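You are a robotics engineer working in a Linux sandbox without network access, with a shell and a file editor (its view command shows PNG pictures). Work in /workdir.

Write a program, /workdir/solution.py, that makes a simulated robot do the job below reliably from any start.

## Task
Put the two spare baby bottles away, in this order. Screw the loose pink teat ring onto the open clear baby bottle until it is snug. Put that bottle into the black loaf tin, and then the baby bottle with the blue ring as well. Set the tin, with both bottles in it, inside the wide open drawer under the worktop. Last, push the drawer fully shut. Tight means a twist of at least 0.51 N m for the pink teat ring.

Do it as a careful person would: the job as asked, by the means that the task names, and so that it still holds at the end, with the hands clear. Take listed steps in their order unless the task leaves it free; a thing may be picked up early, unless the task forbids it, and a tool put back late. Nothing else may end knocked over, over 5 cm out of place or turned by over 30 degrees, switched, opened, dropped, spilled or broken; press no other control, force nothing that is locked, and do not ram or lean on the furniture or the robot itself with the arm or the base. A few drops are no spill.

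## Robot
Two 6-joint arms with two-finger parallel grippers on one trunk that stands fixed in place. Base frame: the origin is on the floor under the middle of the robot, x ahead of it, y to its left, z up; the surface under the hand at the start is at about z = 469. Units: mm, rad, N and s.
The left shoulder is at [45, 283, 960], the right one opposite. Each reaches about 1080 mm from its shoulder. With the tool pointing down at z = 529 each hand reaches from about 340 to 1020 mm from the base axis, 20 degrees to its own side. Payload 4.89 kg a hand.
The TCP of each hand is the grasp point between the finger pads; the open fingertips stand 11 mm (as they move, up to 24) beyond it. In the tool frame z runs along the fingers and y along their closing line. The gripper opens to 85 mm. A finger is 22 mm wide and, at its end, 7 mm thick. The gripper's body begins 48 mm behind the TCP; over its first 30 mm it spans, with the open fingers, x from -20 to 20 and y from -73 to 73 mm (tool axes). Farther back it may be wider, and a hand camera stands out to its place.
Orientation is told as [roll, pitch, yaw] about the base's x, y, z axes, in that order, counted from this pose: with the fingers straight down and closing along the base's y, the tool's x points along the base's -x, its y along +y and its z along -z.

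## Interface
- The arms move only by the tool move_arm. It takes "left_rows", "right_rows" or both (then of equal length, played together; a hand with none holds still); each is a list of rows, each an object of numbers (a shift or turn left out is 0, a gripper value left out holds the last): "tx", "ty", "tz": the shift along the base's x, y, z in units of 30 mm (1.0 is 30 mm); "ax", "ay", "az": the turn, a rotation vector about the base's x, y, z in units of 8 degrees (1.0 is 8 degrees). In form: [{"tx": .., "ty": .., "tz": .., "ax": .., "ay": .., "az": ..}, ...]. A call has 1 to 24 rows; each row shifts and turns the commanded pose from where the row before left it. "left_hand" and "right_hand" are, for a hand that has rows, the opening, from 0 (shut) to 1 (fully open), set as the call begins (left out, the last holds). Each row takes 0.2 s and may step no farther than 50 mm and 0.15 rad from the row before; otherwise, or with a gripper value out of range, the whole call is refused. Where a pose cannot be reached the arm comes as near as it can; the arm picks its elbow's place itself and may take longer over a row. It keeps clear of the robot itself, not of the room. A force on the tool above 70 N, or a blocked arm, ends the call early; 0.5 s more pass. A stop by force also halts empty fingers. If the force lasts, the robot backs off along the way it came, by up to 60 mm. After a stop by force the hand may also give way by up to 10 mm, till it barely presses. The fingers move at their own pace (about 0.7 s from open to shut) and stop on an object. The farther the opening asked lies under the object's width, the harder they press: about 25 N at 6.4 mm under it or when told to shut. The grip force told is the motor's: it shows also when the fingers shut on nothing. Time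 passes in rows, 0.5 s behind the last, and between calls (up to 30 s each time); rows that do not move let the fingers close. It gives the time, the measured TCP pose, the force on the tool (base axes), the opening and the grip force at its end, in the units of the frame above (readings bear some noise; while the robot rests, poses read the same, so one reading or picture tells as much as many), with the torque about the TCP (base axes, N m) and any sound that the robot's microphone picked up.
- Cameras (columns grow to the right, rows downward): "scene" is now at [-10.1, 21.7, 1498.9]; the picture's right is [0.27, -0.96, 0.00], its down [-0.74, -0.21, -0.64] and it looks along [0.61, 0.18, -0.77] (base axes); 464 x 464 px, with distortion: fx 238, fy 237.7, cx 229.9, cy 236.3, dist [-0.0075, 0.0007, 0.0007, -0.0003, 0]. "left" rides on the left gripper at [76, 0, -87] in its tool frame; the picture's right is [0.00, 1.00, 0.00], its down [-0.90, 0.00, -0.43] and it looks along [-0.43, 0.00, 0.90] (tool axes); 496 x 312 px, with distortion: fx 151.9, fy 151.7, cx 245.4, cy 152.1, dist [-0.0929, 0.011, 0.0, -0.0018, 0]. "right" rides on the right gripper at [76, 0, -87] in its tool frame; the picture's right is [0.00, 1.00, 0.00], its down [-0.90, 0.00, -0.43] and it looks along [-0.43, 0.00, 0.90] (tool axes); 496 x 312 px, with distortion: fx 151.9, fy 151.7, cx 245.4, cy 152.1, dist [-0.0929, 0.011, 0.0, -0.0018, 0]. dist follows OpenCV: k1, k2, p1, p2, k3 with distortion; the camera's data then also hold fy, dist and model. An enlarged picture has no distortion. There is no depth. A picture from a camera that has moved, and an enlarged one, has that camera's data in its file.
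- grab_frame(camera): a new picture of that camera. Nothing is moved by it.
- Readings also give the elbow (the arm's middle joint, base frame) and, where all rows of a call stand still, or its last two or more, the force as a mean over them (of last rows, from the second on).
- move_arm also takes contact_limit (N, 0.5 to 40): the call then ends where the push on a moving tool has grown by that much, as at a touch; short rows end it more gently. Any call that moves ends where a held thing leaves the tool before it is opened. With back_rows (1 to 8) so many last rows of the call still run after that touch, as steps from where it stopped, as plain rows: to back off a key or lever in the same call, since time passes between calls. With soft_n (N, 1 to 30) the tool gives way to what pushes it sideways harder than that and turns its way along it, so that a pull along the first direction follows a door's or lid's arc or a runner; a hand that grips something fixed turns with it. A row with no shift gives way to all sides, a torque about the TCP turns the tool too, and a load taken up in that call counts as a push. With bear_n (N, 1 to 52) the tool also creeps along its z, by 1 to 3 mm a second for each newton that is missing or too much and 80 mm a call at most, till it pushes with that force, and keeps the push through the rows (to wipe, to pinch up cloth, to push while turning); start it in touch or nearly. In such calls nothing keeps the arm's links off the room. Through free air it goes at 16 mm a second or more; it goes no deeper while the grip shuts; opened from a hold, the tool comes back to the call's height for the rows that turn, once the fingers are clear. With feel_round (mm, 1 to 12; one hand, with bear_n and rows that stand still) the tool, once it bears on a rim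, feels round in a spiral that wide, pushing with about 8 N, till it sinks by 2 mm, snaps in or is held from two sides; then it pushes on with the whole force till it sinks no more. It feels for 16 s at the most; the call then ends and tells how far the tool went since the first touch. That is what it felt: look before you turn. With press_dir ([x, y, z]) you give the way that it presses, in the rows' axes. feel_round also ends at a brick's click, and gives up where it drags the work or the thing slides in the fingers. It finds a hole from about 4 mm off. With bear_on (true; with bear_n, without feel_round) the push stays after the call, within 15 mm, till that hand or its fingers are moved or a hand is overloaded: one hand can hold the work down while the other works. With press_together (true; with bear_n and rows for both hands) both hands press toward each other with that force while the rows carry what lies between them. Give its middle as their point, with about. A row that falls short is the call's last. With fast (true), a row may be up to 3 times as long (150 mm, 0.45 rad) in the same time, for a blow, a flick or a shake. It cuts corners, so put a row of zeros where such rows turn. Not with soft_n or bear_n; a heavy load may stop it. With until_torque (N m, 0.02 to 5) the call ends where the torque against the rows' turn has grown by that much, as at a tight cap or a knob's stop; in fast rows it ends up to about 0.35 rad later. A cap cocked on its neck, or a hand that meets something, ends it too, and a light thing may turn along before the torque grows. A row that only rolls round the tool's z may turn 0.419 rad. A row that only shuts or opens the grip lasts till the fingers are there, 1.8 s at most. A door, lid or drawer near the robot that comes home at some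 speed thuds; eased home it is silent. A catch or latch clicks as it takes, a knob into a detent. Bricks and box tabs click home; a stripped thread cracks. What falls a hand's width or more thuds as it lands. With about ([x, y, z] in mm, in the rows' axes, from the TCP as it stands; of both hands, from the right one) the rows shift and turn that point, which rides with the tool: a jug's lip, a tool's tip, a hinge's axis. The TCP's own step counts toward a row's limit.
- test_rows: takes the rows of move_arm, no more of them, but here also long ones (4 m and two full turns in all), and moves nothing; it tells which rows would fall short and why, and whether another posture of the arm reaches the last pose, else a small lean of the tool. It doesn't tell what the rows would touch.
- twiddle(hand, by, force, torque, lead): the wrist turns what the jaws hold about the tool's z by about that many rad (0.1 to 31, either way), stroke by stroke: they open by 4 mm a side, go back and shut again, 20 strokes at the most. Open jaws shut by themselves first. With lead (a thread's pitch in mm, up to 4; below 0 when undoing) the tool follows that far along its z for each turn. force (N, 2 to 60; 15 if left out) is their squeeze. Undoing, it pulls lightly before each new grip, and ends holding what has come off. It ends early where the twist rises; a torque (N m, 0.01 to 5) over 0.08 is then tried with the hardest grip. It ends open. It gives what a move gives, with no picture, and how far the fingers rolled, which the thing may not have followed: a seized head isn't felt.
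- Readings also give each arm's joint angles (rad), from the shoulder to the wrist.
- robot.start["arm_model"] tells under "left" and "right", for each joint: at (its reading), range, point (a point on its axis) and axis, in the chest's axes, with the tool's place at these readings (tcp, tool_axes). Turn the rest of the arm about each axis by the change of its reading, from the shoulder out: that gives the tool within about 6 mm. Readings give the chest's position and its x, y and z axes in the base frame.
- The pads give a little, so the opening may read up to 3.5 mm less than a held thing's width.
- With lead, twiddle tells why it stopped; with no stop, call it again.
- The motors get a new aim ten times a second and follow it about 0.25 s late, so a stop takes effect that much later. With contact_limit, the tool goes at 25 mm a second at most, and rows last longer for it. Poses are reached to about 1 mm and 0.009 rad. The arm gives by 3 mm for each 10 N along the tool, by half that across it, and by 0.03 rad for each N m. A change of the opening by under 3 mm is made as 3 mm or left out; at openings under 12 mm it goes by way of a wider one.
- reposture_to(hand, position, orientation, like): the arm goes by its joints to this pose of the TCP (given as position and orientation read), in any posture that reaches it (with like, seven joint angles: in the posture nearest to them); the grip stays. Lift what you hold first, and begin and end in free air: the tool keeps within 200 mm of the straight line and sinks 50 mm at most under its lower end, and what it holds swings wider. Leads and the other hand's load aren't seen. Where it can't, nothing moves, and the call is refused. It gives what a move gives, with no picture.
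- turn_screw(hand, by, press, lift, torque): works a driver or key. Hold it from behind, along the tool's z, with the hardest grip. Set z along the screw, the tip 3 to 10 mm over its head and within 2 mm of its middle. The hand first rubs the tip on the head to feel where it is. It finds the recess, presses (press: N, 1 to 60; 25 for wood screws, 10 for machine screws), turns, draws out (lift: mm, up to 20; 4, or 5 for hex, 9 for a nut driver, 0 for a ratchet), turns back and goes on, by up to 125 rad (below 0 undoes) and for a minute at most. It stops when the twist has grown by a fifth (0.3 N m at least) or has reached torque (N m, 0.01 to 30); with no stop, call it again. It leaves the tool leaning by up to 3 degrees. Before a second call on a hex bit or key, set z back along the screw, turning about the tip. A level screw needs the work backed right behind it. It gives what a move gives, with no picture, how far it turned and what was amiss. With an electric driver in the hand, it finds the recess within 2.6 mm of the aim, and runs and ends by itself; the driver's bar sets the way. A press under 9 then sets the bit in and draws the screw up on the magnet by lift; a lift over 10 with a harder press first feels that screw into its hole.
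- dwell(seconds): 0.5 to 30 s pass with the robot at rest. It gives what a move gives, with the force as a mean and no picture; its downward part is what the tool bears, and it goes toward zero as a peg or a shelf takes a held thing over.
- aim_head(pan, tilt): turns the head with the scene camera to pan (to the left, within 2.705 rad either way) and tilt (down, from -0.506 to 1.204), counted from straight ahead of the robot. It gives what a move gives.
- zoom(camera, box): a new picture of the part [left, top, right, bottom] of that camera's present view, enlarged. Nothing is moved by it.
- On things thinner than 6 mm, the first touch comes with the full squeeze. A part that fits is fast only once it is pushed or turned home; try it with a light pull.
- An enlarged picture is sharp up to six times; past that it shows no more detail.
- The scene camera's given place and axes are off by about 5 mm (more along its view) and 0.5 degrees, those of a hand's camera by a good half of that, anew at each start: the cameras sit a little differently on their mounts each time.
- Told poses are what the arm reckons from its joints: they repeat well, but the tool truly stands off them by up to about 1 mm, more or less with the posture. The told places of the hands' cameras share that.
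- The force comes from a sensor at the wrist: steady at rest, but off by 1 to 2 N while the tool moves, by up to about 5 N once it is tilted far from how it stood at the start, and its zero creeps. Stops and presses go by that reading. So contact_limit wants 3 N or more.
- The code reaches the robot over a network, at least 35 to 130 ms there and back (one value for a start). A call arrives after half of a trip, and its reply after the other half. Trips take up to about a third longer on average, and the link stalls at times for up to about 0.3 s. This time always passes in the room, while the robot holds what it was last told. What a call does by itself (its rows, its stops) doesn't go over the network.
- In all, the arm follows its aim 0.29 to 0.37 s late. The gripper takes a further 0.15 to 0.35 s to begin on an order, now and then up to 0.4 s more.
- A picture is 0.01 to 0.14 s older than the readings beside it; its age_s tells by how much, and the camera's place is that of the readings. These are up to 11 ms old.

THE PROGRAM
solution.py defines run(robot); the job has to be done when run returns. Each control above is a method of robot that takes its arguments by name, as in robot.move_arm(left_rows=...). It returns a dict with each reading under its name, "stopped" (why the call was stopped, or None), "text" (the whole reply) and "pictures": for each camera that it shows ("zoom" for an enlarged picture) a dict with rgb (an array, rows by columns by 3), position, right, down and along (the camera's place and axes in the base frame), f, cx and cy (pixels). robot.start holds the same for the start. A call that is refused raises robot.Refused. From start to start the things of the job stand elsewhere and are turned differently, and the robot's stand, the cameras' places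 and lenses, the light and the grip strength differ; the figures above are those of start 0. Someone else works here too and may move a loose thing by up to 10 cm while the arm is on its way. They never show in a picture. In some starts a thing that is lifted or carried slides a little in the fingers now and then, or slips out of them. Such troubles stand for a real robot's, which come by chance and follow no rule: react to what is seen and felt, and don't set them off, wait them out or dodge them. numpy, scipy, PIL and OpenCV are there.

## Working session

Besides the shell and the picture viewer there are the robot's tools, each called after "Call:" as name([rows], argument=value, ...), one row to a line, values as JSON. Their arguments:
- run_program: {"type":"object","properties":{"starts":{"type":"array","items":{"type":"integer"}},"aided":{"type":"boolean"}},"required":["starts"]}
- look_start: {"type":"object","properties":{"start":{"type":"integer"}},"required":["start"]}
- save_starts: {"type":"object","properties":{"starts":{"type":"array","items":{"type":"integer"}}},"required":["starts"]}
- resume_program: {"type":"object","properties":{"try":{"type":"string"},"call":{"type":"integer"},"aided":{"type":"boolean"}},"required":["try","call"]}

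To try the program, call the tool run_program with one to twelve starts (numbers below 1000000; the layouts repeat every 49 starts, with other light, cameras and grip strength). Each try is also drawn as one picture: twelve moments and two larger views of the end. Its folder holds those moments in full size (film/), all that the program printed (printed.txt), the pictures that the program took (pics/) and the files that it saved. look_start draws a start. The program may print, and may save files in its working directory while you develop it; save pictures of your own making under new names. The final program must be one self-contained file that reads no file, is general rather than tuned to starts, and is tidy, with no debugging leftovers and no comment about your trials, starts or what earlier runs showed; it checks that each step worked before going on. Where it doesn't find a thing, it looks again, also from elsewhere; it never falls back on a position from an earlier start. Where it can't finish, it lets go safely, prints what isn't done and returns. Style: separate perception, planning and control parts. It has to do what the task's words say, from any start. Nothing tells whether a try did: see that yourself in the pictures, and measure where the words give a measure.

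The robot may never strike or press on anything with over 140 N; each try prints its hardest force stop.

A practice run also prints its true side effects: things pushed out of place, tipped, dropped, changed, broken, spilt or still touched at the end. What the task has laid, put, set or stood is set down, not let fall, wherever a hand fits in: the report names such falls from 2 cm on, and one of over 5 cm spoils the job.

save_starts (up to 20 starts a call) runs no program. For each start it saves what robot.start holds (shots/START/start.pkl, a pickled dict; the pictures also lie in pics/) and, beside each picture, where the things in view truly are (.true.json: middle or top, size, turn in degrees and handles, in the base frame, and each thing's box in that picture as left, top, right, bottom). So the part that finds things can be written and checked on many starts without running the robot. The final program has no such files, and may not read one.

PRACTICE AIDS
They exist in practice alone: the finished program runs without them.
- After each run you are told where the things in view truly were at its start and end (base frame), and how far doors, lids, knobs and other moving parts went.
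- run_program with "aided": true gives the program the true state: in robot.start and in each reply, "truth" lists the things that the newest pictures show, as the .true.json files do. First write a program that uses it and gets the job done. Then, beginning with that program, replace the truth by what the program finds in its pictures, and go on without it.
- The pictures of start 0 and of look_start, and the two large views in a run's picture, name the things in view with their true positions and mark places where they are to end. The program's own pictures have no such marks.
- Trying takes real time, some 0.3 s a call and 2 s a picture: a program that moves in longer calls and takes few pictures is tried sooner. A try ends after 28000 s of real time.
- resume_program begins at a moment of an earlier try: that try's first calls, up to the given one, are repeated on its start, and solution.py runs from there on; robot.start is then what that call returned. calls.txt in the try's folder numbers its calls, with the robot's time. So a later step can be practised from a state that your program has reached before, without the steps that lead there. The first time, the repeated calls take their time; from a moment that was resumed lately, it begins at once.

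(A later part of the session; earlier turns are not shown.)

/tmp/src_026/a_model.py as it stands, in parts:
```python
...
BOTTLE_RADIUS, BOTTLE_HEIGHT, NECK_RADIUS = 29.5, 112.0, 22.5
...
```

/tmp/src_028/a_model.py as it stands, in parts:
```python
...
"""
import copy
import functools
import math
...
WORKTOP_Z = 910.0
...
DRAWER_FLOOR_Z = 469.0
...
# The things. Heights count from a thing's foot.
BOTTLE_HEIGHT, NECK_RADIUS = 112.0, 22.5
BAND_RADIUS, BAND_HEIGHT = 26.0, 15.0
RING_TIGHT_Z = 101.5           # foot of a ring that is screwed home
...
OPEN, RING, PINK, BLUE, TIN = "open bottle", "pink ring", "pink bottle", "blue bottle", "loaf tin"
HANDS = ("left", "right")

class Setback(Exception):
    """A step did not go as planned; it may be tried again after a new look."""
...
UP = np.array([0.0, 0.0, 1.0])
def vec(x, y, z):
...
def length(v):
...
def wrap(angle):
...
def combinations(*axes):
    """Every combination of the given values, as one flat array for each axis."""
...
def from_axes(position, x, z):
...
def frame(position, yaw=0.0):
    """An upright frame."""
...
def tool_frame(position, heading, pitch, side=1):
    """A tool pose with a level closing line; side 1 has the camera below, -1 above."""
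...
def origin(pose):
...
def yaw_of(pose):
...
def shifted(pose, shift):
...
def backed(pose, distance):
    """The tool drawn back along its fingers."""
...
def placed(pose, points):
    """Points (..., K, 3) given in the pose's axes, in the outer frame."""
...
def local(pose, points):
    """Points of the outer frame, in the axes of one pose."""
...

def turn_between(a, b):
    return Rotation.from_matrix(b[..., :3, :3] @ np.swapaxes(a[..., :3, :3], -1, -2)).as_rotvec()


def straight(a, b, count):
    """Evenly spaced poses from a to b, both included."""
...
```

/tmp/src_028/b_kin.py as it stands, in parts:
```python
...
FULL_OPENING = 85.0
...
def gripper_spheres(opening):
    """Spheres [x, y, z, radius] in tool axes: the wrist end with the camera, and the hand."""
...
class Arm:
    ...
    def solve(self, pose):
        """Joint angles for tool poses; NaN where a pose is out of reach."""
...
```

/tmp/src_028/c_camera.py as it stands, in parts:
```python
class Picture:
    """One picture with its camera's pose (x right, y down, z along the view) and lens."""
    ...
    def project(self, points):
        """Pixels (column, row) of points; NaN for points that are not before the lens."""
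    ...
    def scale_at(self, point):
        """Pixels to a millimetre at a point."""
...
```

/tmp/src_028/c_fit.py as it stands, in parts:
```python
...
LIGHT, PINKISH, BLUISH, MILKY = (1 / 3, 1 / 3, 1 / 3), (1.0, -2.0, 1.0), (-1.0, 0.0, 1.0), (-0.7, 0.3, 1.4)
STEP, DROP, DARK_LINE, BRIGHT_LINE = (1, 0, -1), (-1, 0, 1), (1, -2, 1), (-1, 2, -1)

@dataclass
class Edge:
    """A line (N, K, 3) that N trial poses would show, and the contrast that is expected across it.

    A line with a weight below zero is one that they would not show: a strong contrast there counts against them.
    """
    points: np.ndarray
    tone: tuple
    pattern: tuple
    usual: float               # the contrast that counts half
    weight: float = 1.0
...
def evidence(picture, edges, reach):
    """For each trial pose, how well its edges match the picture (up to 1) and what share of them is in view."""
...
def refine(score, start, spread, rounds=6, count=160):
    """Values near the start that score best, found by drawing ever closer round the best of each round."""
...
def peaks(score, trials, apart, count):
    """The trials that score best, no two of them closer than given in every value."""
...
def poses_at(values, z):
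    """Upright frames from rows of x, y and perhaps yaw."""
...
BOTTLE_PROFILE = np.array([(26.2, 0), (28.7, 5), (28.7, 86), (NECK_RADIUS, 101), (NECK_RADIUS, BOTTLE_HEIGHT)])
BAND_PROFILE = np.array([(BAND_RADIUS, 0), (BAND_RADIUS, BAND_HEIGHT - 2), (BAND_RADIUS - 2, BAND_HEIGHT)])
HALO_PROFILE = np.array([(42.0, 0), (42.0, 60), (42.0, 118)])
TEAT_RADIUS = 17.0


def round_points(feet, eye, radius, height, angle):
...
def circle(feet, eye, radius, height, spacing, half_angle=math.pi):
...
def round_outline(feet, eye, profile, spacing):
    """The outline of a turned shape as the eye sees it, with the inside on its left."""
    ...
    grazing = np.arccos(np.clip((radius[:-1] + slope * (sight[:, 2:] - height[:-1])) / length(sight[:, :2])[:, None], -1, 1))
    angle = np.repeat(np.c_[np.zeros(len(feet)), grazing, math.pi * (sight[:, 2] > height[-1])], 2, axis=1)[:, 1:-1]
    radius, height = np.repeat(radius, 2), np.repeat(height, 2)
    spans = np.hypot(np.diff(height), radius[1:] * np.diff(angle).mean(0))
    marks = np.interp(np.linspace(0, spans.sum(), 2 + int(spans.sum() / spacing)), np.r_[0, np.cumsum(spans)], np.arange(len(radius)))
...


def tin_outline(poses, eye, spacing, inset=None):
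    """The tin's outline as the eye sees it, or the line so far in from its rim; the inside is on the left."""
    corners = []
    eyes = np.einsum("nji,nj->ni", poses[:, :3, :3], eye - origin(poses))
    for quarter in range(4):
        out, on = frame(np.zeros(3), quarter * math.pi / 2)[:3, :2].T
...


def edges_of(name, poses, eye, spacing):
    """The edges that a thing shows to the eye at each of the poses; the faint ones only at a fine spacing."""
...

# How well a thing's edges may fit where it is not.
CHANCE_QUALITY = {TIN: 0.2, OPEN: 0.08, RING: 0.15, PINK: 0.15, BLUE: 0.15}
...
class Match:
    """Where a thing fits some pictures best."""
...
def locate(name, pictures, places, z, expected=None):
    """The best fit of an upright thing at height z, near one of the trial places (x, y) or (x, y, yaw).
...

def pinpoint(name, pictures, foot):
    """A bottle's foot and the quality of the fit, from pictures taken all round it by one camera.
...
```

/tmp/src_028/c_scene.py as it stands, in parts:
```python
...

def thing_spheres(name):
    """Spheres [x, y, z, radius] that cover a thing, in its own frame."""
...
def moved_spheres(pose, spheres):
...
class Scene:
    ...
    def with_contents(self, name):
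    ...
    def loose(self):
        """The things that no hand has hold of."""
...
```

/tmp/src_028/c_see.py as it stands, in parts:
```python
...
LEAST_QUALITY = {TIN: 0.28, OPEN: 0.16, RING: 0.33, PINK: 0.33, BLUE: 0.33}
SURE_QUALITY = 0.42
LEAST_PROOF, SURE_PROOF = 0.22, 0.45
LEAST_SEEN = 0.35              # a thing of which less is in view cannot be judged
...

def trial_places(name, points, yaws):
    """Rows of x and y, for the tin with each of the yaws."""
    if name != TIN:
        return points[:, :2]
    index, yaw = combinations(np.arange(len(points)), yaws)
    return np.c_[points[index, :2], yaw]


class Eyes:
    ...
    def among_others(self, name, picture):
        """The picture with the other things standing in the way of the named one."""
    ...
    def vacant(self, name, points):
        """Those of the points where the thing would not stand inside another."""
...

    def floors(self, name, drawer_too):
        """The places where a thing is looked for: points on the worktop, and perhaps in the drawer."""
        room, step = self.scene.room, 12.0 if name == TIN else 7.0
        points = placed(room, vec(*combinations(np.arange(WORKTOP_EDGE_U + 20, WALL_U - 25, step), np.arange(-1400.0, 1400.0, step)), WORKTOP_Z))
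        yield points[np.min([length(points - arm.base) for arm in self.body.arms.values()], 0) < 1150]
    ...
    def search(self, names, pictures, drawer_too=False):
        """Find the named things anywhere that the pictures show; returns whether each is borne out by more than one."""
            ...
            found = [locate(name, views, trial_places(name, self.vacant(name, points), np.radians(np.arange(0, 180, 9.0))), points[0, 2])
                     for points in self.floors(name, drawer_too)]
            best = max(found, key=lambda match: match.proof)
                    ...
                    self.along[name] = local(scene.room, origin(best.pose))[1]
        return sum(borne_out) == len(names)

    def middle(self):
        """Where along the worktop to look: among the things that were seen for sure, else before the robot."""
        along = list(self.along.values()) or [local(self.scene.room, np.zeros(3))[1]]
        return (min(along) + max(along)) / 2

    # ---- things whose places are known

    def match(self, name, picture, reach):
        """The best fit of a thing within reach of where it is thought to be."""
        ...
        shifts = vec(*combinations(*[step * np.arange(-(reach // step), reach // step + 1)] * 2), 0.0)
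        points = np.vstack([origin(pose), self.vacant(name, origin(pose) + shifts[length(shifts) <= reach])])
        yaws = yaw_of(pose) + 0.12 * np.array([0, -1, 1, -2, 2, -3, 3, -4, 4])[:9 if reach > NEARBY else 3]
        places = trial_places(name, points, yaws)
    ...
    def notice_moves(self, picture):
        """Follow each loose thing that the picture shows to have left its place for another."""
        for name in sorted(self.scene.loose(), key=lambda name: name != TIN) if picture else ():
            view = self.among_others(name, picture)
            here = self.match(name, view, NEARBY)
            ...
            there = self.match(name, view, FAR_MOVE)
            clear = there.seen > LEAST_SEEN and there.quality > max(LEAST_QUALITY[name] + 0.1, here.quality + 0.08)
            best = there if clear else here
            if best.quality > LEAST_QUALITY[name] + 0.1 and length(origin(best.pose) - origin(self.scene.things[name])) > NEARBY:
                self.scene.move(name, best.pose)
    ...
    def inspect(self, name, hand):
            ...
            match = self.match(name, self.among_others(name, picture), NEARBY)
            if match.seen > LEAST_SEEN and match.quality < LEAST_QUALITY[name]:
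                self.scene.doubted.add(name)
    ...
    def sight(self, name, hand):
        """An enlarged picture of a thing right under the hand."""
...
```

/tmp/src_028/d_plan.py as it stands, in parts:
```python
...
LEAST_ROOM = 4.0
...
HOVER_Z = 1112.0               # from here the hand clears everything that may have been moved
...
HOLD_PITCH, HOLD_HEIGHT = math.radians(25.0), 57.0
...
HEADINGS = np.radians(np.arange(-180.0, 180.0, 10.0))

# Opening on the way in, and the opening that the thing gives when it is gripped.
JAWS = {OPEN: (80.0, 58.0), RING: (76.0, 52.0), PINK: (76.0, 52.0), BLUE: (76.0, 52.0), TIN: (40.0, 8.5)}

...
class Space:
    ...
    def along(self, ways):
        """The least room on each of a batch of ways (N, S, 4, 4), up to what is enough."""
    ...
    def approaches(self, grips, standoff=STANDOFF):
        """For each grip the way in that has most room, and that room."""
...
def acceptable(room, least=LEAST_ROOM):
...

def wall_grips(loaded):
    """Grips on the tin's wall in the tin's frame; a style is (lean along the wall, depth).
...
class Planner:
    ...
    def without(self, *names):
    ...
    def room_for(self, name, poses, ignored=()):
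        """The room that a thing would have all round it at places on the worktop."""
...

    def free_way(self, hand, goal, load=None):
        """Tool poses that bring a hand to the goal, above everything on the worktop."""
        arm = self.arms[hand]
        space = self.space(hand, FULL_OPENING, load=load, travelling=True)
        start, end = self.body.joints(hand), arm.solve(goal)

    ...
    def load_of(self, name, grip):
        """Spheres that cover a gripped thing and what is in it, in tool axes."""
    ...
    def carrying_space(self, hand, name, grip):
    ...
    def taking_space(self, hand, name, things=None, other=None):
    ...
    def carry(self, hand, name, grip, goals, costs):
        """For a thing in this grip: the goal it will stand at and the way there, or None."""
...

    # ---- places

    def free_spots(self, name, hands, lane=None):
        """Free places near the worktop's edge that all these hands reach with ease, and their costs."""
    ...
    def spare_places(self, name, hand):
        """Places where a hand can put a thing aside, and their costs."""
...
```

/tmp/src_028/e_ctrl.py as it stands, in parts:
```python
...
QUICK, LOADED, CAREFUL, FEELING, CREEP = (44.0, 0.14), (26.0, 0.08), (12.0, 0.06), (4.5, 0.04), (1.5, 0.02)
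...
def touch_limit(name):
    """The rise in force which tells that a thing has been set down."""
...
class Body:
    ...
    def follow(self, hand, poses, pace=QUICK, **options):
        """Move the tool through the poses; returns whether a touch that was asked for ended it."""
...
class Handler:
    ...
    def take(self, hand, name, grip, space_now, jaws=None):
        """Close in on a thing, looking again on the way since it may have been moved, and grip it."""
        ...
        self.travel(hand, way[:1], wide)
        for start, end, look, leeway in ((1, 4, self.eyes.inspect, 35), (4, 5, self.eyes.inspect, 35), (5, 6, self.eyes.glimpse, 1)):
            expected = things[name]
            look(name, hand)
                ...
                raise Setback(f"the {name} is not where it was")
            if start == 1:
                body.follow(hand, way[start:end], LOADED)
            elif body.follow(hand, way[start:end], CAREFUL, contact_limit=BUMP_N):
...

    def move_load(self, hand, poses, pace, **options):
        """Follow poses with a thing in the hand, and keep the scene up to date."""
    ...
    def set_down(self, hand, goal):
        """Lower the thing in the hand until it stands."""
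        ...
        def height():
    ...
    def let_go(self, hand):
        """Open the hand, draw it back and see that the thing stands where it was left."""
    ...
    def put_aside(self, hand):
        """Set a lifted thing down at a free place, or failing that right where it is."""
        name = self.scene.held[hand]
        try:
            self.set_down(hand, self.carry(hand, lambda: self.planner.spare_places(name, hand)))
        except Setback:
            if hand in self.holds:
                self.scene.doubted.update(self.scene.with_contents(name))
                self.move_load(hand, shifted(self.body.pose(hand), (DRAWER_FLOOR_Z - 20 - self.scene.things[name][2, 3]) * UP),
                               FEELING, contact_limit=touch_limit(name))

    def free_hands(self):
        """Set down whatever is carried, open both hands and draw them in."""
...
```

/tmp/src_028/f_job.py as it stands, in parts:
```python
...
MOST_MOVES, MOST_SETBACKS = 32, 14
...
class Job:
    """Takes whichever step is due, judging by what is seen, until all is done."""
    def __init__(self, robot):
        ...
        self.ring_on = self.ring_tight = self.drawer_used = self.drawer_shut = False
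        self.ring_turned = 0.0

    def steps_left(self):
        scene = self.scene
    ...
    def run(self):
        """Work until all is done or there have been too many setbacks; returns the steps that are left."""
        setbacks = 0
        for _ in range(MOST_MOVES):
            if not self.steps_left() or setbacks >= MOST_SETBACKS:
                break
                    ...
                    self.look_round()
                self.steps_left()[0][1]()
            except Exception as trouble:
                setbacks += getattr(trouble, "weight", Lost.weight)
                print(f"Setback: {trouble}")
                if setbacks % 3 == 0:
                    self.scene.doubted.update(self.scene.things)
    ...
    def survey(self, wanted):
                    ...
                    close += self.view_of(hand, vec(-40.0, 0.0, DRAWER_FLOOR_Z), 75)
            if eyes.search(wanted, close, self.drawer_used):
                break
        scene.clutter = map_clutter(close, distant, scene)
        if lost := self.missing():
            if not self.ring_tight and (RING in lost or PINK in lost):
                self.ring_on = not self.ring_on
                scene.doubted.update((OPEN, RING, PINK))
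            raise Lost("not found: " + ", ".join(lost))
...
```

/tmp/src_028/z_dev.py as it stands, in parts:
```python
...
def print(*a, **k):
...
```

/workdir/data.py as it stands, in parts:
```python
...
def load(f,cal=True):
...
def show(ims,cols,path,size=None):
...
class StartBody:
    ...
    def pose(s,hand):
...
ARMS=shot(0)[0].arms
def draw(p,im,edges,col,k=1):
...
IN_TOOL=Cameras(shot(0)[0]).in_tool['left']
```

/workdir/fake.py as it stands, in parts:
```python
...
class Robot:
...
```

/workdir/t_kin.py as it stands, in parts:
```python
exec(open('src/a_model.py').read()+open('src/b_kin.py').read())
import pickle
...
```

```bash
cd /workdir && python3 - <<'E'
from sub import sub
sub('src/a_model.py',
("BOTTLE_HEIGHT, NECK_RADIUS = 112.0, 22.5","BOTTLE_RADIUS, BOTTLE_HEIGHT, NECK_RADIUS = 29.0, 112.0, 22.5"),
('HANDS = ("left", "right")','BOTTLES = (OPEN, PINK, BLUE)\nHANDS = ("left", "right")'),
('''def turn_between(a, b):''','''def seen_from(poses, point):
    """One point of the outer frame, in the axes of each of the poses."""
    return np.einsum("nji,nj->ni", poses[:, :3, :3], point - origin(poses))


def turn_between(a, b):'''))
sub('src/c_scene.py',
('''def thing_spheres(name):''','''# A bottle on its side, in an upright frame under its middle whose x points to its top.
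ON_ITS_SIDE = from_axes(vec(-BOTTLE_HEIGHT / 2, 0.0, BOTTLE_RADIUS), -UP, vec(1.0, 0.0, 0.0))


def lies(pose):
    return pose[2, 2] < 0.7


def thing_spheres(name):'''))
sub('src/c_fit.py',
("TEAT_RADIUS = 17.0\n","TEAT_RADIUS = 17.0\nTEAT_PROFILE = np.array([(TEAT_RADIUS, BAND_HEIGHT + 2), (TEAT_RADIUS - 1, 22), (6.5, 37), (5, 50)])\n"),
("np.c_[np.zeros(len(feet)), grazing, math.pi * (sight[:, 2] > height[-1])]","np.c_[math.pi * (sight[:, 2] < height[0]), grazing, math.pi * (sight[:, 2] > height[-1])]"),
("radius[1:] * np.diff(angle).mean(0))","radius[1:] * np.abs(np.diff(angle)).mean(0))"),
('''    corners = []
    eyes = np.einsum("nji,nj->ni", poses[:, :3, :3], eye - origin(poses))
''','''    corners, eyes = [], seen_from(poses, eye)
'''),
('''# How well a thing's edges may fit where it is not.''','''def lying_edges(name, poses, eye, spacing):
    """The edges that a bottle on its side shows to the eye at each of the poses."""
    eyes = seen_from(poses, eye)

    def outline(profile, foot_z=0.0):
        return placed(poses, round_outline(np.zeros_like(eyes), eyes, profile + [0, foot_z], spacing))

    body = outline(BOTTLE_PROFILE if name == OPEN else BOTTLE_PROFILE[:-1])
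    edges = [Edge(body, MILKY, STEP, 0.06, either_way=True)] if spacing < 5 else [
        Edge(body, BLUISH, STEP, 0.02, 0.55), Edge(body, PINKISH, STEP, 0.015, 0.25), Edge(body, LIGHT, STEP, 0.05, 0.2)]
    if name == OPEN:
        return edges + ([Edge(outline(HALO_PROFILE), BLUISH, STEP, 0.06, -1.1)] if spacing > 5 else [])
    return edges + [Edge(outline(BAND_PROFILE, RING_TIGHT_Z), BLUISH if name == BLUE else PINKISH, STEP, 0.2, 4.0),
                    Edge(outline(TEAT_PROFILE, RING_TIGHT_Z), BLUISH, DROP, 0.08, 1.5)]


# How well a thing's edges may fit where it is not.'''),
('''def pinpoint(name, pictures, foot):''','''def locate_lying(name, pictures, places):
    """The best fit of a bottle that lies on the worktop, near one of the trial places (x, y, heading of its top)."""
    middle, size = np.r_[places[:, :2].mean(0), WORKTOP_Z], np.array([1.0, 1.0, 0.02])

    def judge(values, reach, spacing):
        poses = poses_at(values, WORKTOP_Z) @ ON_ITS_SIDE
        return np.sum([evidence(picture, lying_edges(name, poses, origin(picture.pose), spacing), max(1.4, reach * picture.scale_at(middle)))
                       for picture in pictures], 0)

    def score(reach, spacing):
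        return lambda values: np.array([1.0, -CHANCE_QUALITY[name]]) @ judge(values, reach, spacing)

    rough = peaks(score(7.0, 18.0), places, 25 * size, 4)
    rough += [place + [0, 0, math.pi] for place in rough]
    found = np.array([refine(score(2.5, 8.0), place, 6 * size, 4, 100) for place in rough])
    best = refine(score(1.5, 6.0), found[np.argmax(score(2.0, 6.0)(found))], 2 * size, 3, 100)[None]
    (match,), (seen,) = judge(best, 2.5, 6.0)
    return Match(poses_at(best[0], WORKTOP_Z) @ ON_ITS_SIDE, match / max(seen, 0.3), seen, score(2.5, 6.0)(best)[0])


def pinpoint(name, pictures, foot):'''))
E
cat > t_lie.py <<'E'
from data import *
def pic(f):
    j=json.load(open(f[:-4]+'.json')); j['rgb']=cv2.imread(f)[...,::-1].copy(); cam='scene' if j['position'][2]>1400 and j['position'][0]<100 else 'left'
    p=Picture(cam,j,np.eye(4),np.zeros((0,4)))
    if cam!='scene':
        g=np.vstack(gripper_spheres(85.)); p.blockers=moved_spheres(p.told@np.linalg.inv(IN_TOOL),g)
    return p
C={'a':('029_start783513',OPEN,frame(vec(540,230,0)),[['043_zoom','045_left','049_right'],['043_zoom','045_left','049_right','054_left','058_right','062_left','066_right'],['045_left'],['040_zoom']],(784,107)),
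   'b':('029_start8984',BLUE,frame(vec(474,-290,0),-math.pi/4),[['260_zoom','263_left','267_right'],['260_zoom','263_left','267_right','272_left','276_right','280_left','283_right'],['267_right']],(413,-788))}
run,name,room,sets,t=C[sys.argv[1]]; ims=[]
pts=placed(room,vec(*combinations(np.arange(166,715,12.),np.arange(-1400,1400,12.)),910.)); pts=pts[np.min([length(pts-a.base) for a in ARMS.values()],0)<1150]
for S in sets:
    P=[pic(f'runs/{run}/pics/{n}.png') for n in S]; t0=time.time()
    q=pts if len(S)>1 else pts[length(pts[:,:2]-t)<60]
    i,y=combinations(np.arange(len(q)),np.radians(np.arange(0,360,20.)))
    m=locate_lying(name,P,np.c_[q[i,:2],y]); mid=placed(m.pose,56*UP[None])[0]
    print(len(S),f'{time.time()-t0:.0f}s q{m.quality:.2f} s{m.seen:.1f} P{m.proof:.2f}',mid.round(),'true',t,'head',round(math.degrees(math.atan2(m.pose[1,2],m.pose[0,2]))),flush=True)
    if len(S)==3:
        for p in P+[pic(f'runs/{run}/pics/{n}.png') for n in sets[1][3:5]]:
            c=p.project(mid[None])[0]
            if not(np.isfinite(c).all() and (c>0).all() and (c<p.size).all()): continue
            im=draw(p,cv2.resize(p.rgb,None,fx=3,fy=3,interpolation=cv2.INTER_CUBIC),[e for e in lying_edges(name,m.pose[None],origin(p.pose),9) if e.weight>0],(255,255,0),3)
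            x,y=np.clip(c*3-150,0,p.size*3-300).astype(int); ims.append(im[y:y+300,x:x+300])
show(ims,5,f'lie{sys.argv[1]}.png')
E
export OMP_NUM_THREADS=1 OPENBLAS_NUM_THREADS=1; (python3 t_lie.py a > /tmp/a.txt 2>&1 & python3 t_lie.py b > /tmp/b.txt 2>&1; wait); cat /tmp/a.txt /tmp/b.txt; python3 -c "
import cv2,numpy as np
a,b=[cv2.imread(f'view/lie{k}.png') for k in 'ab']; cv2.imwrite('view/lie.png',np.vstack([a,b]))"
```

```text
3 11s q0.28 s3.0 P0.59 [785. 112. 939.] true (784, 107) head 74
7 25s q0.25 s6.1 P1.04 [785. 111. 939.] true (784, 107) head 74
1 0s q0.28 s1.0 P0.20 [792. 108. 939.] true (784, 107) head 75
1 0s q0.37 s1.0 P0.29 [782. 114. 939.] true (784, 107) head 73
3 10s q0.22 s2.5 P0.18 [1104. -153.  939.] true (413, -788) head -83
7 21s q0.24 s6.4 P0.55 [ 443. -892.  939.] true (413, -788) head 107
1 0s q0.28 s1.0 P0.13 [ 417. -804.  939.] true (413, -788) head -74
```

View /workdir/view/lie.png

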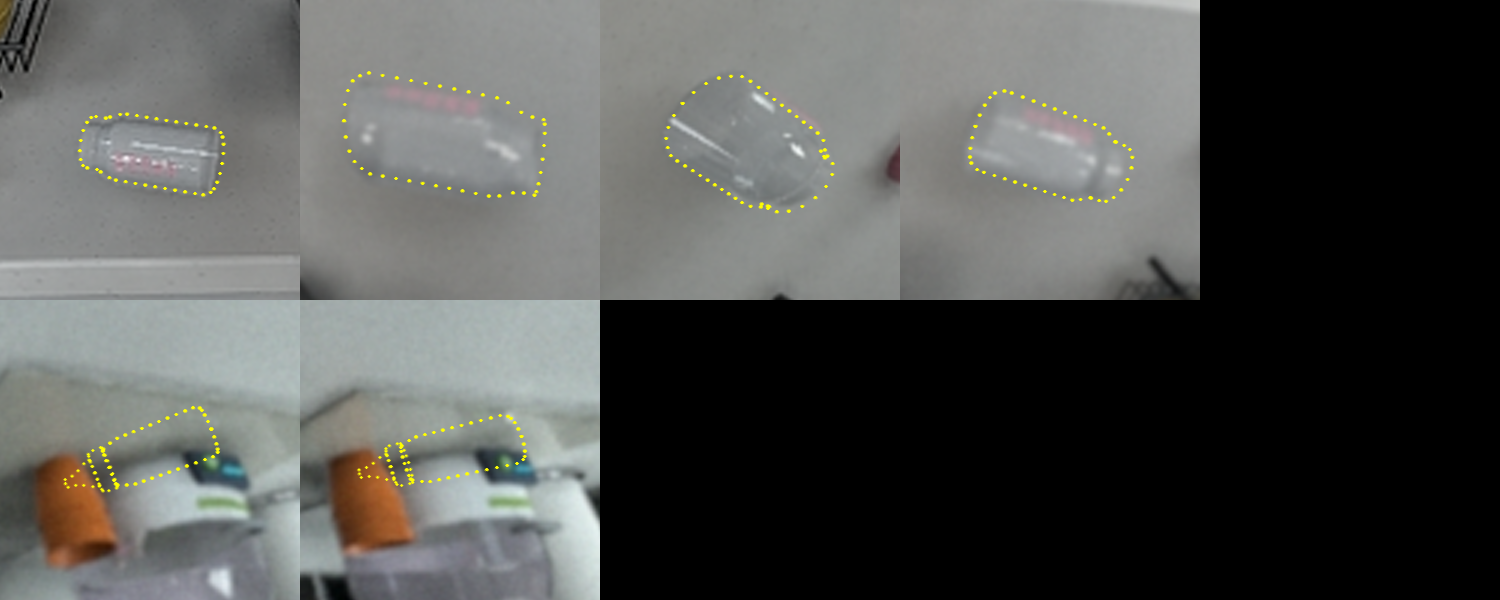

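```bash
cd /workdir && cat > t_lie2.py <<'E'
import sys; sys.argv=['','b']
exec(open('t_lie.py').read().split('for S in sets')[0])
pose=poses_at(np.array([413+ 3*0.3,-788-3*.95,math.atan2(-67,21)]),910.)@ON_ITS_SIDE
for n in sets[1]+['291_left','295_right','299_left']:
    p=pic(f'runs/{run}/pics/{n}.png'); mid=placed(pose,80*UP[None])[0]; c=p.project(mid[None])[0]
    if not(np.isfinite(c).all() and (c>0).all() and (c<p.size).all()): print(n,'out'); continue
    E=lying_edges(name,pose[None],origin(p.pose),6)
    print(n,[round(float(evidence(p,[e],max(1.4,2.5*p.scale_at(mid)))[0][0]),2) for e in E],evidence(p,E,1.4)[1].round(2))
    raw=cv2.resize(p.rgb,None,fx=3,fy=3,interpolation=cv2.INTER_CUBIC); x,y=np.clip(c*3-150,0,p.size*3-300).astype(int)
    ims.append(np.vstack([raw[y:y+300,x:x+300],draw(p,raw.copy(),lying_edges(name,pose[None],origin(p.pose),12),(255,255,0),3)[y:y+300,x:x+300]]))
show(ims[:6],6,'lie.png')
E
OMP_NUM_THREADS=1 python3 t_lie2.py
```

```text
260_zoom [-0.18, 0.13, 0.14, -0.0, 0.0] [1.]
263_left [0.45, 0.2, 0.14, 0.35, -0.45] [1.]
267_right [0.26, 0.22, 0.15, 0.43, -0.33] [1.]
272_left [0.6, 0.2, 0.06, 0.31, -0.34] [1.]
276_right [0.05, 0.15, 0.06, 0.48, 0.38] [1.]
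280_left out
283_right [0.32, 0.28, -0.05, 0.34, -0.4] [1.]
291_left [0.42, 0.25, 0.17, 0.35, -0.44] [1.]
295_right [0.27, 0.24, 0.17, 0.43, -0.34] [1.]
299_left [0.62, 0.23, 0.04, 0.32, -0.36] [1.]
```

View /workdir/view/lie.png

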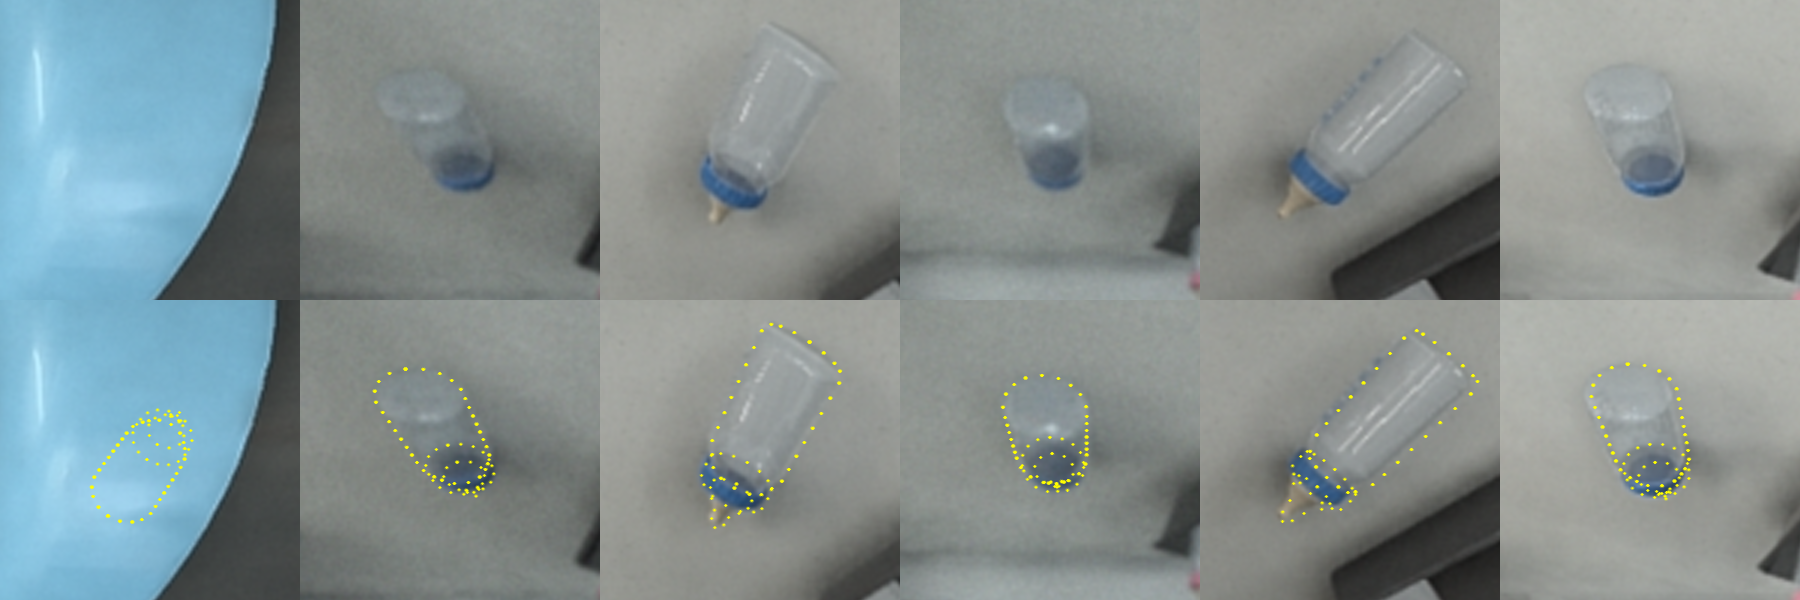

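```bash
cd /workdir && python3 - <<'E'
from sub import sub
sub('src/c_fit.py',
("TEAT_PROFILE = np.array([(TEAT_RADIUS, BAND_HEIGHT + 2), (TEAT_RADIUS - 1, 22), (6.5, 37), (5, 50)])\n",""),
('''    if name == OPEN:
        outline, rim = round_outline(feet, eye, BOTTLE_PROFILE, spacing), circle(feet, eye, NECK_RADIUS - 0.5, BOTTLE_HEIGHT, spacing)
        if spacing < 5:
            return [Edge(outline, MILKY, STEP, 0.06, either_way=True), Edge(rim, LIGHT, BRIGHT_LINE, 0.05, 2.0 if spacing < 3 else 0.5)]
        return [Edge(outline, BLUISH, STEP, 0.02, 0.55), Edge(outline, PINKISH, STEP, 0.015, 0.25), Edge(outline, LIGHT, STEP, 0.05, 0.2)]
''','''    if name == OPEN:
        outline, rim = round_outline(feet, eye, BOTTLE_PROFILE, spacing), circle(feet, eye, NECK_RADIUS - 0.5, BOTTLE_HEIGHT, spacing)
        if spacing < 5:
            return [Edge(outline, MILKY, STEP, 0.06, either_way=True), Edge(rim, LIGHT, BRIGHT_LINE, 0.05, 2.0 if spacing < 3 else 0.5)]
        return clear_edges(outline)
'''),
('''def edges_of(name, poses, eye, spacing):''','''def clear_edges(outline):
    """Clear plastic looks a little bluer and lighter than the worktop behind it."""
    return [Edge(outline, BLUISH, STEP, 0.02, 0.55), Edge(outline, PINKISH, STEP, 0.015, 0.25), Edge(outline, LIGHT, STEP, 0.05, 0.2)]


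def edges_of(name, poses, eye, spacing):'''),
('''    def outline(profile, foot_z=0.0):
        return placed(poses, round_outline(np.zeros_like(eyes), eyes, profile + [0, foot_z], spacing))

    body = outline(BOTTLE_PROFILE if name == OPEN else BOTTLE_PROFILE[:-1])
    edges = [Edge(body, MILKY, STEP, 0.06, either_way=True)] if spacing < 5 else [
        Edge(body, BLUISH, STEP, 0.02, 0.55), Edge(body, PINKISH, STEP, 0.015, 0.25), Edge(body, LIGHT, STEP, 0.05, 0.2)]
    if name == OPEN:
        return edges + ([Edge(outline(HALO_PROFILE), BLUISH, STEP, 0.06, -1.1)] if spacing > 5 else [])
    return edges + [Edge(outline(BAND_PROFILE, RING_TIGHT_Z), BLUISH if name == BLUE else PINKISH, STEP, 0.2, 4.0),
                    Edge(outline(TEAT_PROFILE, RING_TIGHT_Z), BLUISH, DROP, 0.08, 1.5)]
''','''    def outline(profile):
        return placed(poses, round_outline(np.zeros_like(eyes), eyes, profile, spacing))

    edges = clear_edges(outline(BOTTLE_PROFILE)) + [Edge(outline(HALO_PROFILE * [1, 1 if name == OPEN else 1.4]), BLUISH, STEP, 0.06, -1.1)]
    if name != OPEN:
        edges.append(Edge(outline(BAND_PROFILE + [0, RING_TIGHT_Z]), BLUISH if name == BLUE else PINKISH, STEP, 0.2, 1.5))
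    return edges
'''),
("np.array([1.0, -CHANCE_QUALITY[name]]) @ judge(values, reach, spacing)\n\n    rough = peaks(score(7.0","np.array([1.0, -CHANCE_QUALITY[OPEN]]) @ judge(values, reach, spacing)\n\n    rough = peaks(score(7.0"))
E
export OMP_NUM_THREADS=1 OPENBLAS_NUM_THREADS=1; sed -i "s/\['267_right'\]\]/['267_right'],['276_right'],['272_left']]/" t_lie.py; (python3 t_lie.py b > /tmp/b.txt 2>&1 &) ; python3 - <<'E'
from sub import sub
# ---- keeping track
sub('src/c_see.py',
('''SURE_QUALITY = 0.42
''','''LEAST_LYING_QUALITY = 0.14
SURE_QUALITY = 0.42
'''),
('''def trial_places(name, points, yaws):
    """Rows of x and y, for the tin with each of the yaws."""
    if name != TIN:
        return points[:, :2]
    index, yaw = combinations(np.arange(len(points)), yaws)
    return np.c_[points[index, :2], yaw]
''','''def turned_places(points, yaws):
    """Rows of x, y and yaw, for each of the points with each of the yaws."""
    index, yaw = combinations(np.arange(len(points)), yaws)
    return np.c_[points[index, :2], yaw]


def trial_places(name, points, yaws):
    """Rows of x and y, for the tin with each of the yaws."""
    return turned_places(points, yaws) if name == TIN else points[:, :2]


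def least_quality(name, pose):
    return LEAST_LYING_QUALITY if lies(pose) else LEAST_QUALITY[name]
'''),
('''    def floors(self, name, drawer_too):
        """The places where a thing is looked for: points on the worktop, and perhaps in the drawer."""
        room, step = self.scene.room, 12.0 if name == TIN else 7.0
''','''    def floors(self, step, drawer_too=False):
        """The places where things are looked for: points on the worktop, and perhaps in the drawer."""
        room = self.scene.room
'''),
("for points in self.floors(name, drawer_too)]","for points in self.floors(12.0 if name == TIN else 7.0, drawer_too)]"),
('''        return sum(borne_out) == len(names)
''','''        return sum(borne_out) == len(names)

    def search_fallen(self, name, pictures):
        """See whether a bottle that was not found standing for sure lies on its side."""
        views, things = [self.among_others(name, picture) for picture in pictures], self.scene.things
        standing = locate(name, views, things[name][None, :2, 3], things[name][2, 3]).proof if name in things else LEAST_PROOF
        lying = locate_lying(name, views, turned_places(next(self.floors(12.0)), np.radians(np.arange(0, 360, 20.0))))
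        if lying.quality > LEAST_LYING_QUALITY and lying.proof > standing:
            things[name] = lying.pose
'''),
('''        points = np.vstack([origin(pose), self.vacant(name, origin(pose) + shifts[length(shifts) <= reach])])
''','''        if lies(pose):
            under = pose @ np.linalg.inv(ON_ITS_SIDE)
            points = origin(under) + 2 * shifts[length(shifts) <= reach / 2]
            return locate_lying(name, [picture], turned_places(points, yaw_of(under) + np.radians([0, -20, 20, -40, 40])))
        points = np.vstack([origin(pose), self.vacant(name, origin(pose) + shifts[length(shifts) <= reach])])
'''),
('''            clear = there.seen > LEAST_SEEN and there.quality > max(LEAST_QUALITY[name] + 0.1, here.quality + 0.08)
''','''            good = least_quality(name, here.pose) + 0.1
            clear = there.seen > LEAST_SEEN and there.quality > max(good, here.quality + 0.08)
'''),
("if best.quality > LEAST_QUALITY[name] + 0.1 and length(","if best.quality > good and length("),
("if match.seen > LEAST_SEEN and match.quality < LEAST_QUALITY[name]:","if match.seen > LEAST_SEEN and match.quality < least_quality(name, match.pose):"))
# ---- planning
sub('src/d_plan.py',
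('''# Opening on the way in, and the opening that the thing gives when it is gripped.
JAWS = {OPEN: (80.0, 58.0), RING: (76.0, 52.0), PINK: (76.0, 52.0), BLUE: (76.0, 52.0), TIN: (40.0, 8.5)}''',
'''# Opening on the way in, and about the opening that the thing gives when it is gripped.
JAWS = {OPEN: (80.0, 58.0), RING: (76.0, 52.0), PINK: (76.0, 54.0), BLUE: (76.0, 54.0), TIN: (40.0, 8.5)}'''),
('''def wall_grips(loaded):''','''def lying_grips(pose):
    """Grips from above on a bottle that lies, slanted so that they still serve once it stands."""
    slant, side = combinations(np.radians([25.0, 35.0, 45.0]), (1, -1))
    return pose @ backed(tool_frame(HOLD_HEIGHT * UP, np.zeros(len(slant)), slant, side), 4.0)


def wall_grips(loaded):'''),
('''@dataclass
class Push:''','''@dataclass
class Righting:
    """Which hand takes a fallen bottle how, and where it stands it up."""
    hand: str
    grip: np.ndarray
    goal: np.ndarray


@dataclass
class Push:'''),
('''    # ---- places
''','''    # ---- a fallen bottle

    def aloft(self, name, grip, poses):
        """The tool poses that hold a bottle in this grip high above each of its poses."""
        tools = poses @ np.linalg.inv(self.scene.things[name]) @ grip
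        return shifted(tools, (HOVER_Z - 20 - poses[..., 2, 3] + BOTTLE_RADIUS * (1 - poses[..., 2, 2]))[..., None] * UP)

    def choose_righting(self, name):
        """The best way to pick up a bottle that lies and to stand it at a free place, or None."""
        start, best, best_value = self.scene.things[name], None, -np.inf
        for hand in HANDS:
            arm, (spots, costs), grips = self.arms[hand], self.free_spots(name, [hand]), lying_grips(start)
            index, yaw = combinations(np.arange(len(spots)), HEADINGS[::2])
            goals = frame(origin(spots)[index], yaw)
            for grip, room in zip(grips, self.taking_space(hand, name).approaches(grips)[1]):
                carrying, lifted = self.carrying_space(hand, name, grip), self.aloft(name, grip, start)
                room = min(room, carrying.along(straight(grip, lifted, 5)[None])[0])
                if room < LEAST_ROOM or len(spots) == 0:
                    continue
                tools, high = goals @ np.linalg.inv(start) @ grip, self.aloft(name, grip, goals)
                down = carrying.along(np.stack([high, (high + tools) / 2, tools], 1))
                leaving = self.taking_space(hand, name, self.without(name)).approaches(tools)[1]
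                swing = np.nan_to_num(np.abs(arm.solve(high) - arm.solve(lifted))).sum(1)
                value = acceptable(np.minimum(np.minimum(down, leaving), room)) - costs[index] - 3 * swing
                if value.max() > best_value:
                    best, best_value = Righting(hand, grip, goals[np.argmax(value)]), value.max()
        return best

    # ---- places
'''))
# ---- control
sub('src/e_ctrl.py',
('''        for start, end, look, leeway in ((1, 4, self.eyes.inspect, 35), (4, 5, self.eyes.inspect, 35), (5, 6, self.eyes.glimpse, 1)):
''','''        inspect, glimpse = self.eyes.inspect, self.eyes.glimpse
        descent = [(1, 2, inspect, 35), (2, 4, glimpse, 1)] if way[0, 2, 3] - way[3, 2, 3] > 70 else [(1, 4, inspect, 35)]
        for start, end, look, leeway in descent + [(4, 5, inspect, 35), (5, 6, glimpse, 1)]:
'''),
("            if start == 1:\n                body.follow(hand, way[start:end], LOADED)","            if start < 4:\n                body.follow(hand, way[start:end], LOADED)"),
('''    def move_load(self, hand, poses, pace, **options):''','''    def stand_up(self, name):
        """Pick up a bottle that lies on its side, turn it upright in the air and set it down."""
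        planner, things = self.planner, self.scene.things
        if (plan := planner.choose_righting(name)) is None:
            raise Setback(f"no hand can stand the {name} up")
        hand = plan.hand
        self.take(hand, name, plan.grip, lambda: planner.taking_space(hand, name), JAWS[OPEN])
        grip = self.body.pose(hand)
        lifted, upright, load = planner.aloft(name, grip, things[name]), planner.aloft(name, grip, plan.goal), planner.load_of(name, grip)
        self.move_load(hand, lifted, LOADED)
        if (way := planner.free_way(hand, upright, load, besides=name)) is None:
            raise Setback(f"there is no room to turn the {name} upright")
        self.move_load(hand, way, LOADED)
        self.set_down(hand, plan.goal)
        self.let_go(hand)

    def move_load(self, hand, poses, pace, **options):'''),
('''        try:
            self.set_down(hand, self.carry(hand, lambda: self.planner.spare_places(name, hand)))
''','''        try:
            self.set_down(hand, self.carry(hand, lambda: self.planner.spare_places(name, hand)))
'''))
sub('src/d_plan.py',
('''    def free_way(self, hand, goal, load=None):
        """Tool poses that bring a hand to the goal, above everything on the worktop."""
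        arm = self.arms[hand]
        space = self.space(hand, FULL_OPENING, load=load, travelling=True)
''','''    def free_way(self, hand, goal, load=None, besides=None):
        """Tool poses that bring a hand to the goal, above everything on the worktop."""
        arm = self.arms[hand]
        space = self.space(hand, FULL_OPENING, load=load, things=self.without(besides), travelling=True)
'''))
sub('src/f_job.py',
('''                self.steps_left()[0][1]()
''','''                if fallen := [name for name, pose in self.scene.things.items() if lies(pose)]:
                    self.handler.stand_up(fallen[0])
                else:
                    self.steps_left()[0][1]()
'''),
('''            if eyes.search(wanted, close, self.drawer_used):
                break
''','''            if eyes.search(wanted, close, self.drawer_used):
                break
        else:
            for name in wanted:
                if name in BOTTLES and self.setbacks:
                    eyes.search_fallen(name, close)
'''),
("        self.ring_turned = 0.0\n\n    def steps_left","        self.ring_turned, self.setbacks = 0.0, 0\n\n    def steps_left"),
("        setbacks = 0\n        for _ in range(MOST_MOVES):\n            if not self.steps_left() or setbacks >= MOST_SETBACKS:","        for _ in range(MOST_MOVES):\n            if not self.steps_left() or self.setbacks >= MOST_SETBACKS:"),
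("                setbacks += getattr(","                self.setbacks += getattr("),
("                if setbacks % 3 == 0:","                if self.setbacks % 3 == 0:"))
E
sleep 25; cat /tmp/b.txt; grep -n "load=" src/d_plan.py src/e_ctrl.py src/f_job.py
```

```text
3 14s q0.23 s3.0 P0.44 [ 413. -793.  939.] true (413, -788) head -73
src/d_plan.py:60:    def __init__(self, arm, opening, boxes, balls, clutter, slack, load=None, touching=()):
src/d_plan.py:290:    def space(self, hand, opening, load=None, touching=(), things=None, other=None, travelling=False, pushed=None):
src/d_plan.py:325:    def free_way(self, hand, goal, load=None, besides=None):
src/d_plan.py:328:        space = self.space(hand, FULL_OPENING, load=load, things=self.without(besides), travelling=True)
src/d_plan.py:397:        return self.space(hand, JAWS[name][1], load=self.load_of(name, grip), touching=("worktop", "drawer floor"),
```

```bash
cd /workdir && cat /tmp/b.txt; python3 - <<'E'
from sub import sub
sub('src/c_see.py',
('''            good = least_quality(name, here.pose) + 0.1
            clear = there.seen > LEAST_SEEN and there.quality > max(good, here.quality + 0.08)
''','''            clear = there.seen > LEAST_SEEN and there.quality > max(LEAST_QUALITY[name] + 0.1, here.quality + 0.08)
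'''),
("if best.quality > good and length(","if best.quality > LEAST_QUALITY[name] + 0.1 and length("),
('''        """Follow each loose thing that the picture shows to have left its place for another."""
        for name in sorted(self.scene.loose(), key=lambda name: name != TIN) if picture else ():
''','''        """Follow each standing thing that the picture shows to have left its place for another."""
        standing = [name for name in self.scene.loose() if not lies(self.scene.things[name])]
        for name in sorted(standing, key=lambda name: name != TIN) if picture else ():
'''),
('''            points = origin(under) + 2 * shifts[length(shifts) <= reach / 2]
            return locate_lying(name, [picture], turned_places(points, yaw_of(under) + np.radians([0, -20, 20, -40, 40])))
''','''            points = origin(under) + shifts[length(shifts) <= reach]
            return locate_lying(name, [picture], turned_places(points, yaw_of(under) + np.radians([0, -10, 10])))
'''),
('''def least_quality(name, pose):
    return LEAST_LYING_QUALITY if lies(pose) else LEAST_QUALITY[name]


''',''),
("            if match.seen > LEAST_SEEN and match.quality < least_quality(name, match.pose):","            if match.seen > LEAST_SEEN and match.quality < (LEAST_LYING_QUALITY if lies(match.pose) else LEAST_QUALITY[name]):"))
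sub('src/e_ctrl.py',
('''        """Set a lifted thing down at a free place, or failing that right where it is."""
        name = self.scene.held[hand]
        try:
            self.set_down(hand, self.carry(hand, lambda: self.planner.spare_places(name, hand)))
        except Setback:
            if hand in self.holds:
                self.scene.doubted.update(self.scene.with_contents(name))
                self.move_load(hand, shifted(self.body.pose(hand), (DRAWER_FLOOR_Z - 20 - self.scene.things[name][2, 3]) * UP),
                               FEELING, contact_limit=touch_limit(name))
''','''        """Set a lifted thing down at a free place, or failing that right where it is."""
        name = self.scene.held[hand]
        with contextlib.suppress(Setback):
            if not lies(self.scene.things[name]):
                self.set_down(hand, self.carry(hand, lambda: self.planner.spare_places(name, hand)))
        if hand in self.holds:
            self.scene.doubted.update(self.scene.with_contents(name))
            self.move_load(hand, shifted(self.body.pose(hand), (DRAWER_FLOOR_Z - 20 - self.scene.things[name][2, 3]) * UP),
                           FEELING, contact_limit=touch_limit(name))
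'''))
sub('src/a_model.py',("import copy\n","import contextlib\nimport copy\n"))
E
cat > t_right.py <<'E'
import sys; A=sys.argv[1:]; sys.argv=['x']
exec(open('fake.py').read().split("if __name__")[0])
for n in map(int,A):
    out=[]
    for k in range(4):
        R=Robot(n,0); J=Job(R); rng=np.random.default_rng(n*10+k); name=(OPEN,BLUE)[k%2]; J.handler.free_hands(); J.scene.things.update(R.T)
        for _ in range(200):
            a=rng.uniform(0,6.28); base=origin(R.T[name]) if k<2 else origin(R.room@frame(vec(240,rng.uniform(-400,50),910)))
            p=frame(base+60*vec(math.cos(a),math.sin(a),0),a)@ON_ITS_SIDE
            if J.planner.room_for(name,p[None])[0]>26: break
        R.T[name]=p; J.scene.things[name]=p; t=time.time()
        J.eyes.update=lambda m:J.scene.things.__setitem__(m,R.T[m].copy())
        R.jaws=lambda h,g:(R.op.__setitem__(h,85*g),R.held.pop(h,None)) if g>0 else (R.op.__setitem__(h,58.),R.held.__setitem__(h,name))
        try: J.handler.stand_up(name); o=f'ok z{R.T[name][2,3]:.0f} up{R.T[name][2,2]:.2f} T{R.t:.0f}'
        except Setback as e: o='FAIL '+str(e)[:14]
        l=local(R.room,origin(p)); out.append(f"{R.log[-1] if R.log else ''} u{l[0]:.0f} a{math.degrees(wrap(a-yaw_of(R.room))):.0f} {o} {time.time()-t:.0f}s")
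    print(n,' | '.join(out),flush=True)
E
export OMP_NUM_THREADS=1 OPENBLAS_NUM_THREADS=1; (timeout 100 python3 t_right.py 0 3 5 9 17 22 > /tmp/a.txt 2>&1 & timeout 100 python3 t_right.py 26 30 36 40 45 48 > /tmp/b.txt 2>&1; wait); cat /tmp/a.txt /tmp/b.txt
```

```text
3 14s q0.23 s3.0 P0.44 [ 413. -793.  939.] true (413, -788) head -73
7 30s q0.28 s6.2 P1.27 [ 413. -796.  939.] true (413, -788) head -72
1 0s q0.36 s1.0 P0.28 [ 413. -792.  939.] true (413, -788) head -74
1 0s q0.41 s1.0 P0.33 [ 408. -797.  939.] true (413, -788) head -72
1 0s q0.33 s1.0 P0.25 [ 415. -794.  939.] true (413, -788) head -71
0  u446 a-131 FAIL no hand can st 0s |  u383 a-18 FAIL no hand can st 0s |  u244 a-12 FAIL no hand can st 0s |  u244 a11 FAIL no hand can st 0s
3  u237 a33 FAIL no hand can st 0s |  u346 a-35 FAIL no hand can st 0s |  u242 a58 FAIL no hand can st 0s | bb:rp65r29 u240 a-88 ok z909 up1.00 T49 1s
5  u589 a-32 FAIL no hand can st 0s |  u370 a24 FAIL no hand can st 0s |  u240 a-93 FAIL no hand can st 0s |  u244 a-20 FAIL no hand can st 0s
9  u198 a45 FAIL no hand can st 0s | bb:rp55r29 u270 a102 ok z909 up1.00 T44 2s | ob:rp45r30 u238 a126 ok z909 up1.00 T44 4s | bb:rp55r29 u238 a-121 ok z909 up1.00 T46 2s
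17  u627 a-22 FAIL no hand can st 0s | bb:rp55r29 u238 a82 ok z909 up1.00 T45 5s |  u243 a-41 FAIL no hand can st 0s | bb:rp65r28 u241 a70 ok z909 up1.00 T48 2s
22  u369 a-85 FAIL no hand can st 0s | bb:rp45r18 u255 a119 ok z909 up1.00 T46 1s |  u241 a-83 FAIL no hand can st 0s |  u240 a-86 FAIL no hand can st 0s
26  u437 a-25 FAIL no hand can st 0s | bb:rp55r29 u273 a124 ok z909 up1.00 T46 4s |  u242 a-58 FAIL no hand can st 0s | bb:rp55r29 u238 a121 ok z909 up1.00 T46 4s
30 ob:lp55r35 u325 a137 ok z909 up1.00 T47 2s |  u553 a72 FAIL no hand can st 0s | ob:rp65r22 u240 a-87 ok z909 up1.00 T47 1s | bb:lp55r29 u238 a122 ok z909 up1.00 T47 2s
36 ob:lp45r30 u398 a-178 ok z909 up1.00 T47 3s | bb:lp55r25 u387 a179 ok z909 up1.00 T47 2s |  u244 a6 FAIL no hand can st 0s |  u242 a-63 FAIL no hand can st 0s
40  u370 a117 FAIL no hand can st 0s |  u584 a-66 FAIL no hand can st 0s | ob:rp45r30 u237 a132 ok z909 up1.00 T48 6s | bb:rp55r29 u240 a-94 ok z909 up1.00 T46 5s
45 ob:lp45r30 u367 a177 ok z909 up1.00 T47 2s | bb:rp55r29 u328 a145 ok z909 up1.00 T47 2s |  u241 a-75 FAIL no hand can st 0s |  u242 a67 FAIL no hand can st 0s
48 ob:rp65r9 u184 a-93 ok z909 up1.00 T46 2s |  u459 a-48 FAIL no hand can st 0s | ob:rp55r35 u239 a-99 ok z909 up1.00 T43 2s | bb:rp65r35 u242 a-61 ok z909 up1.00 T46 1s
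```

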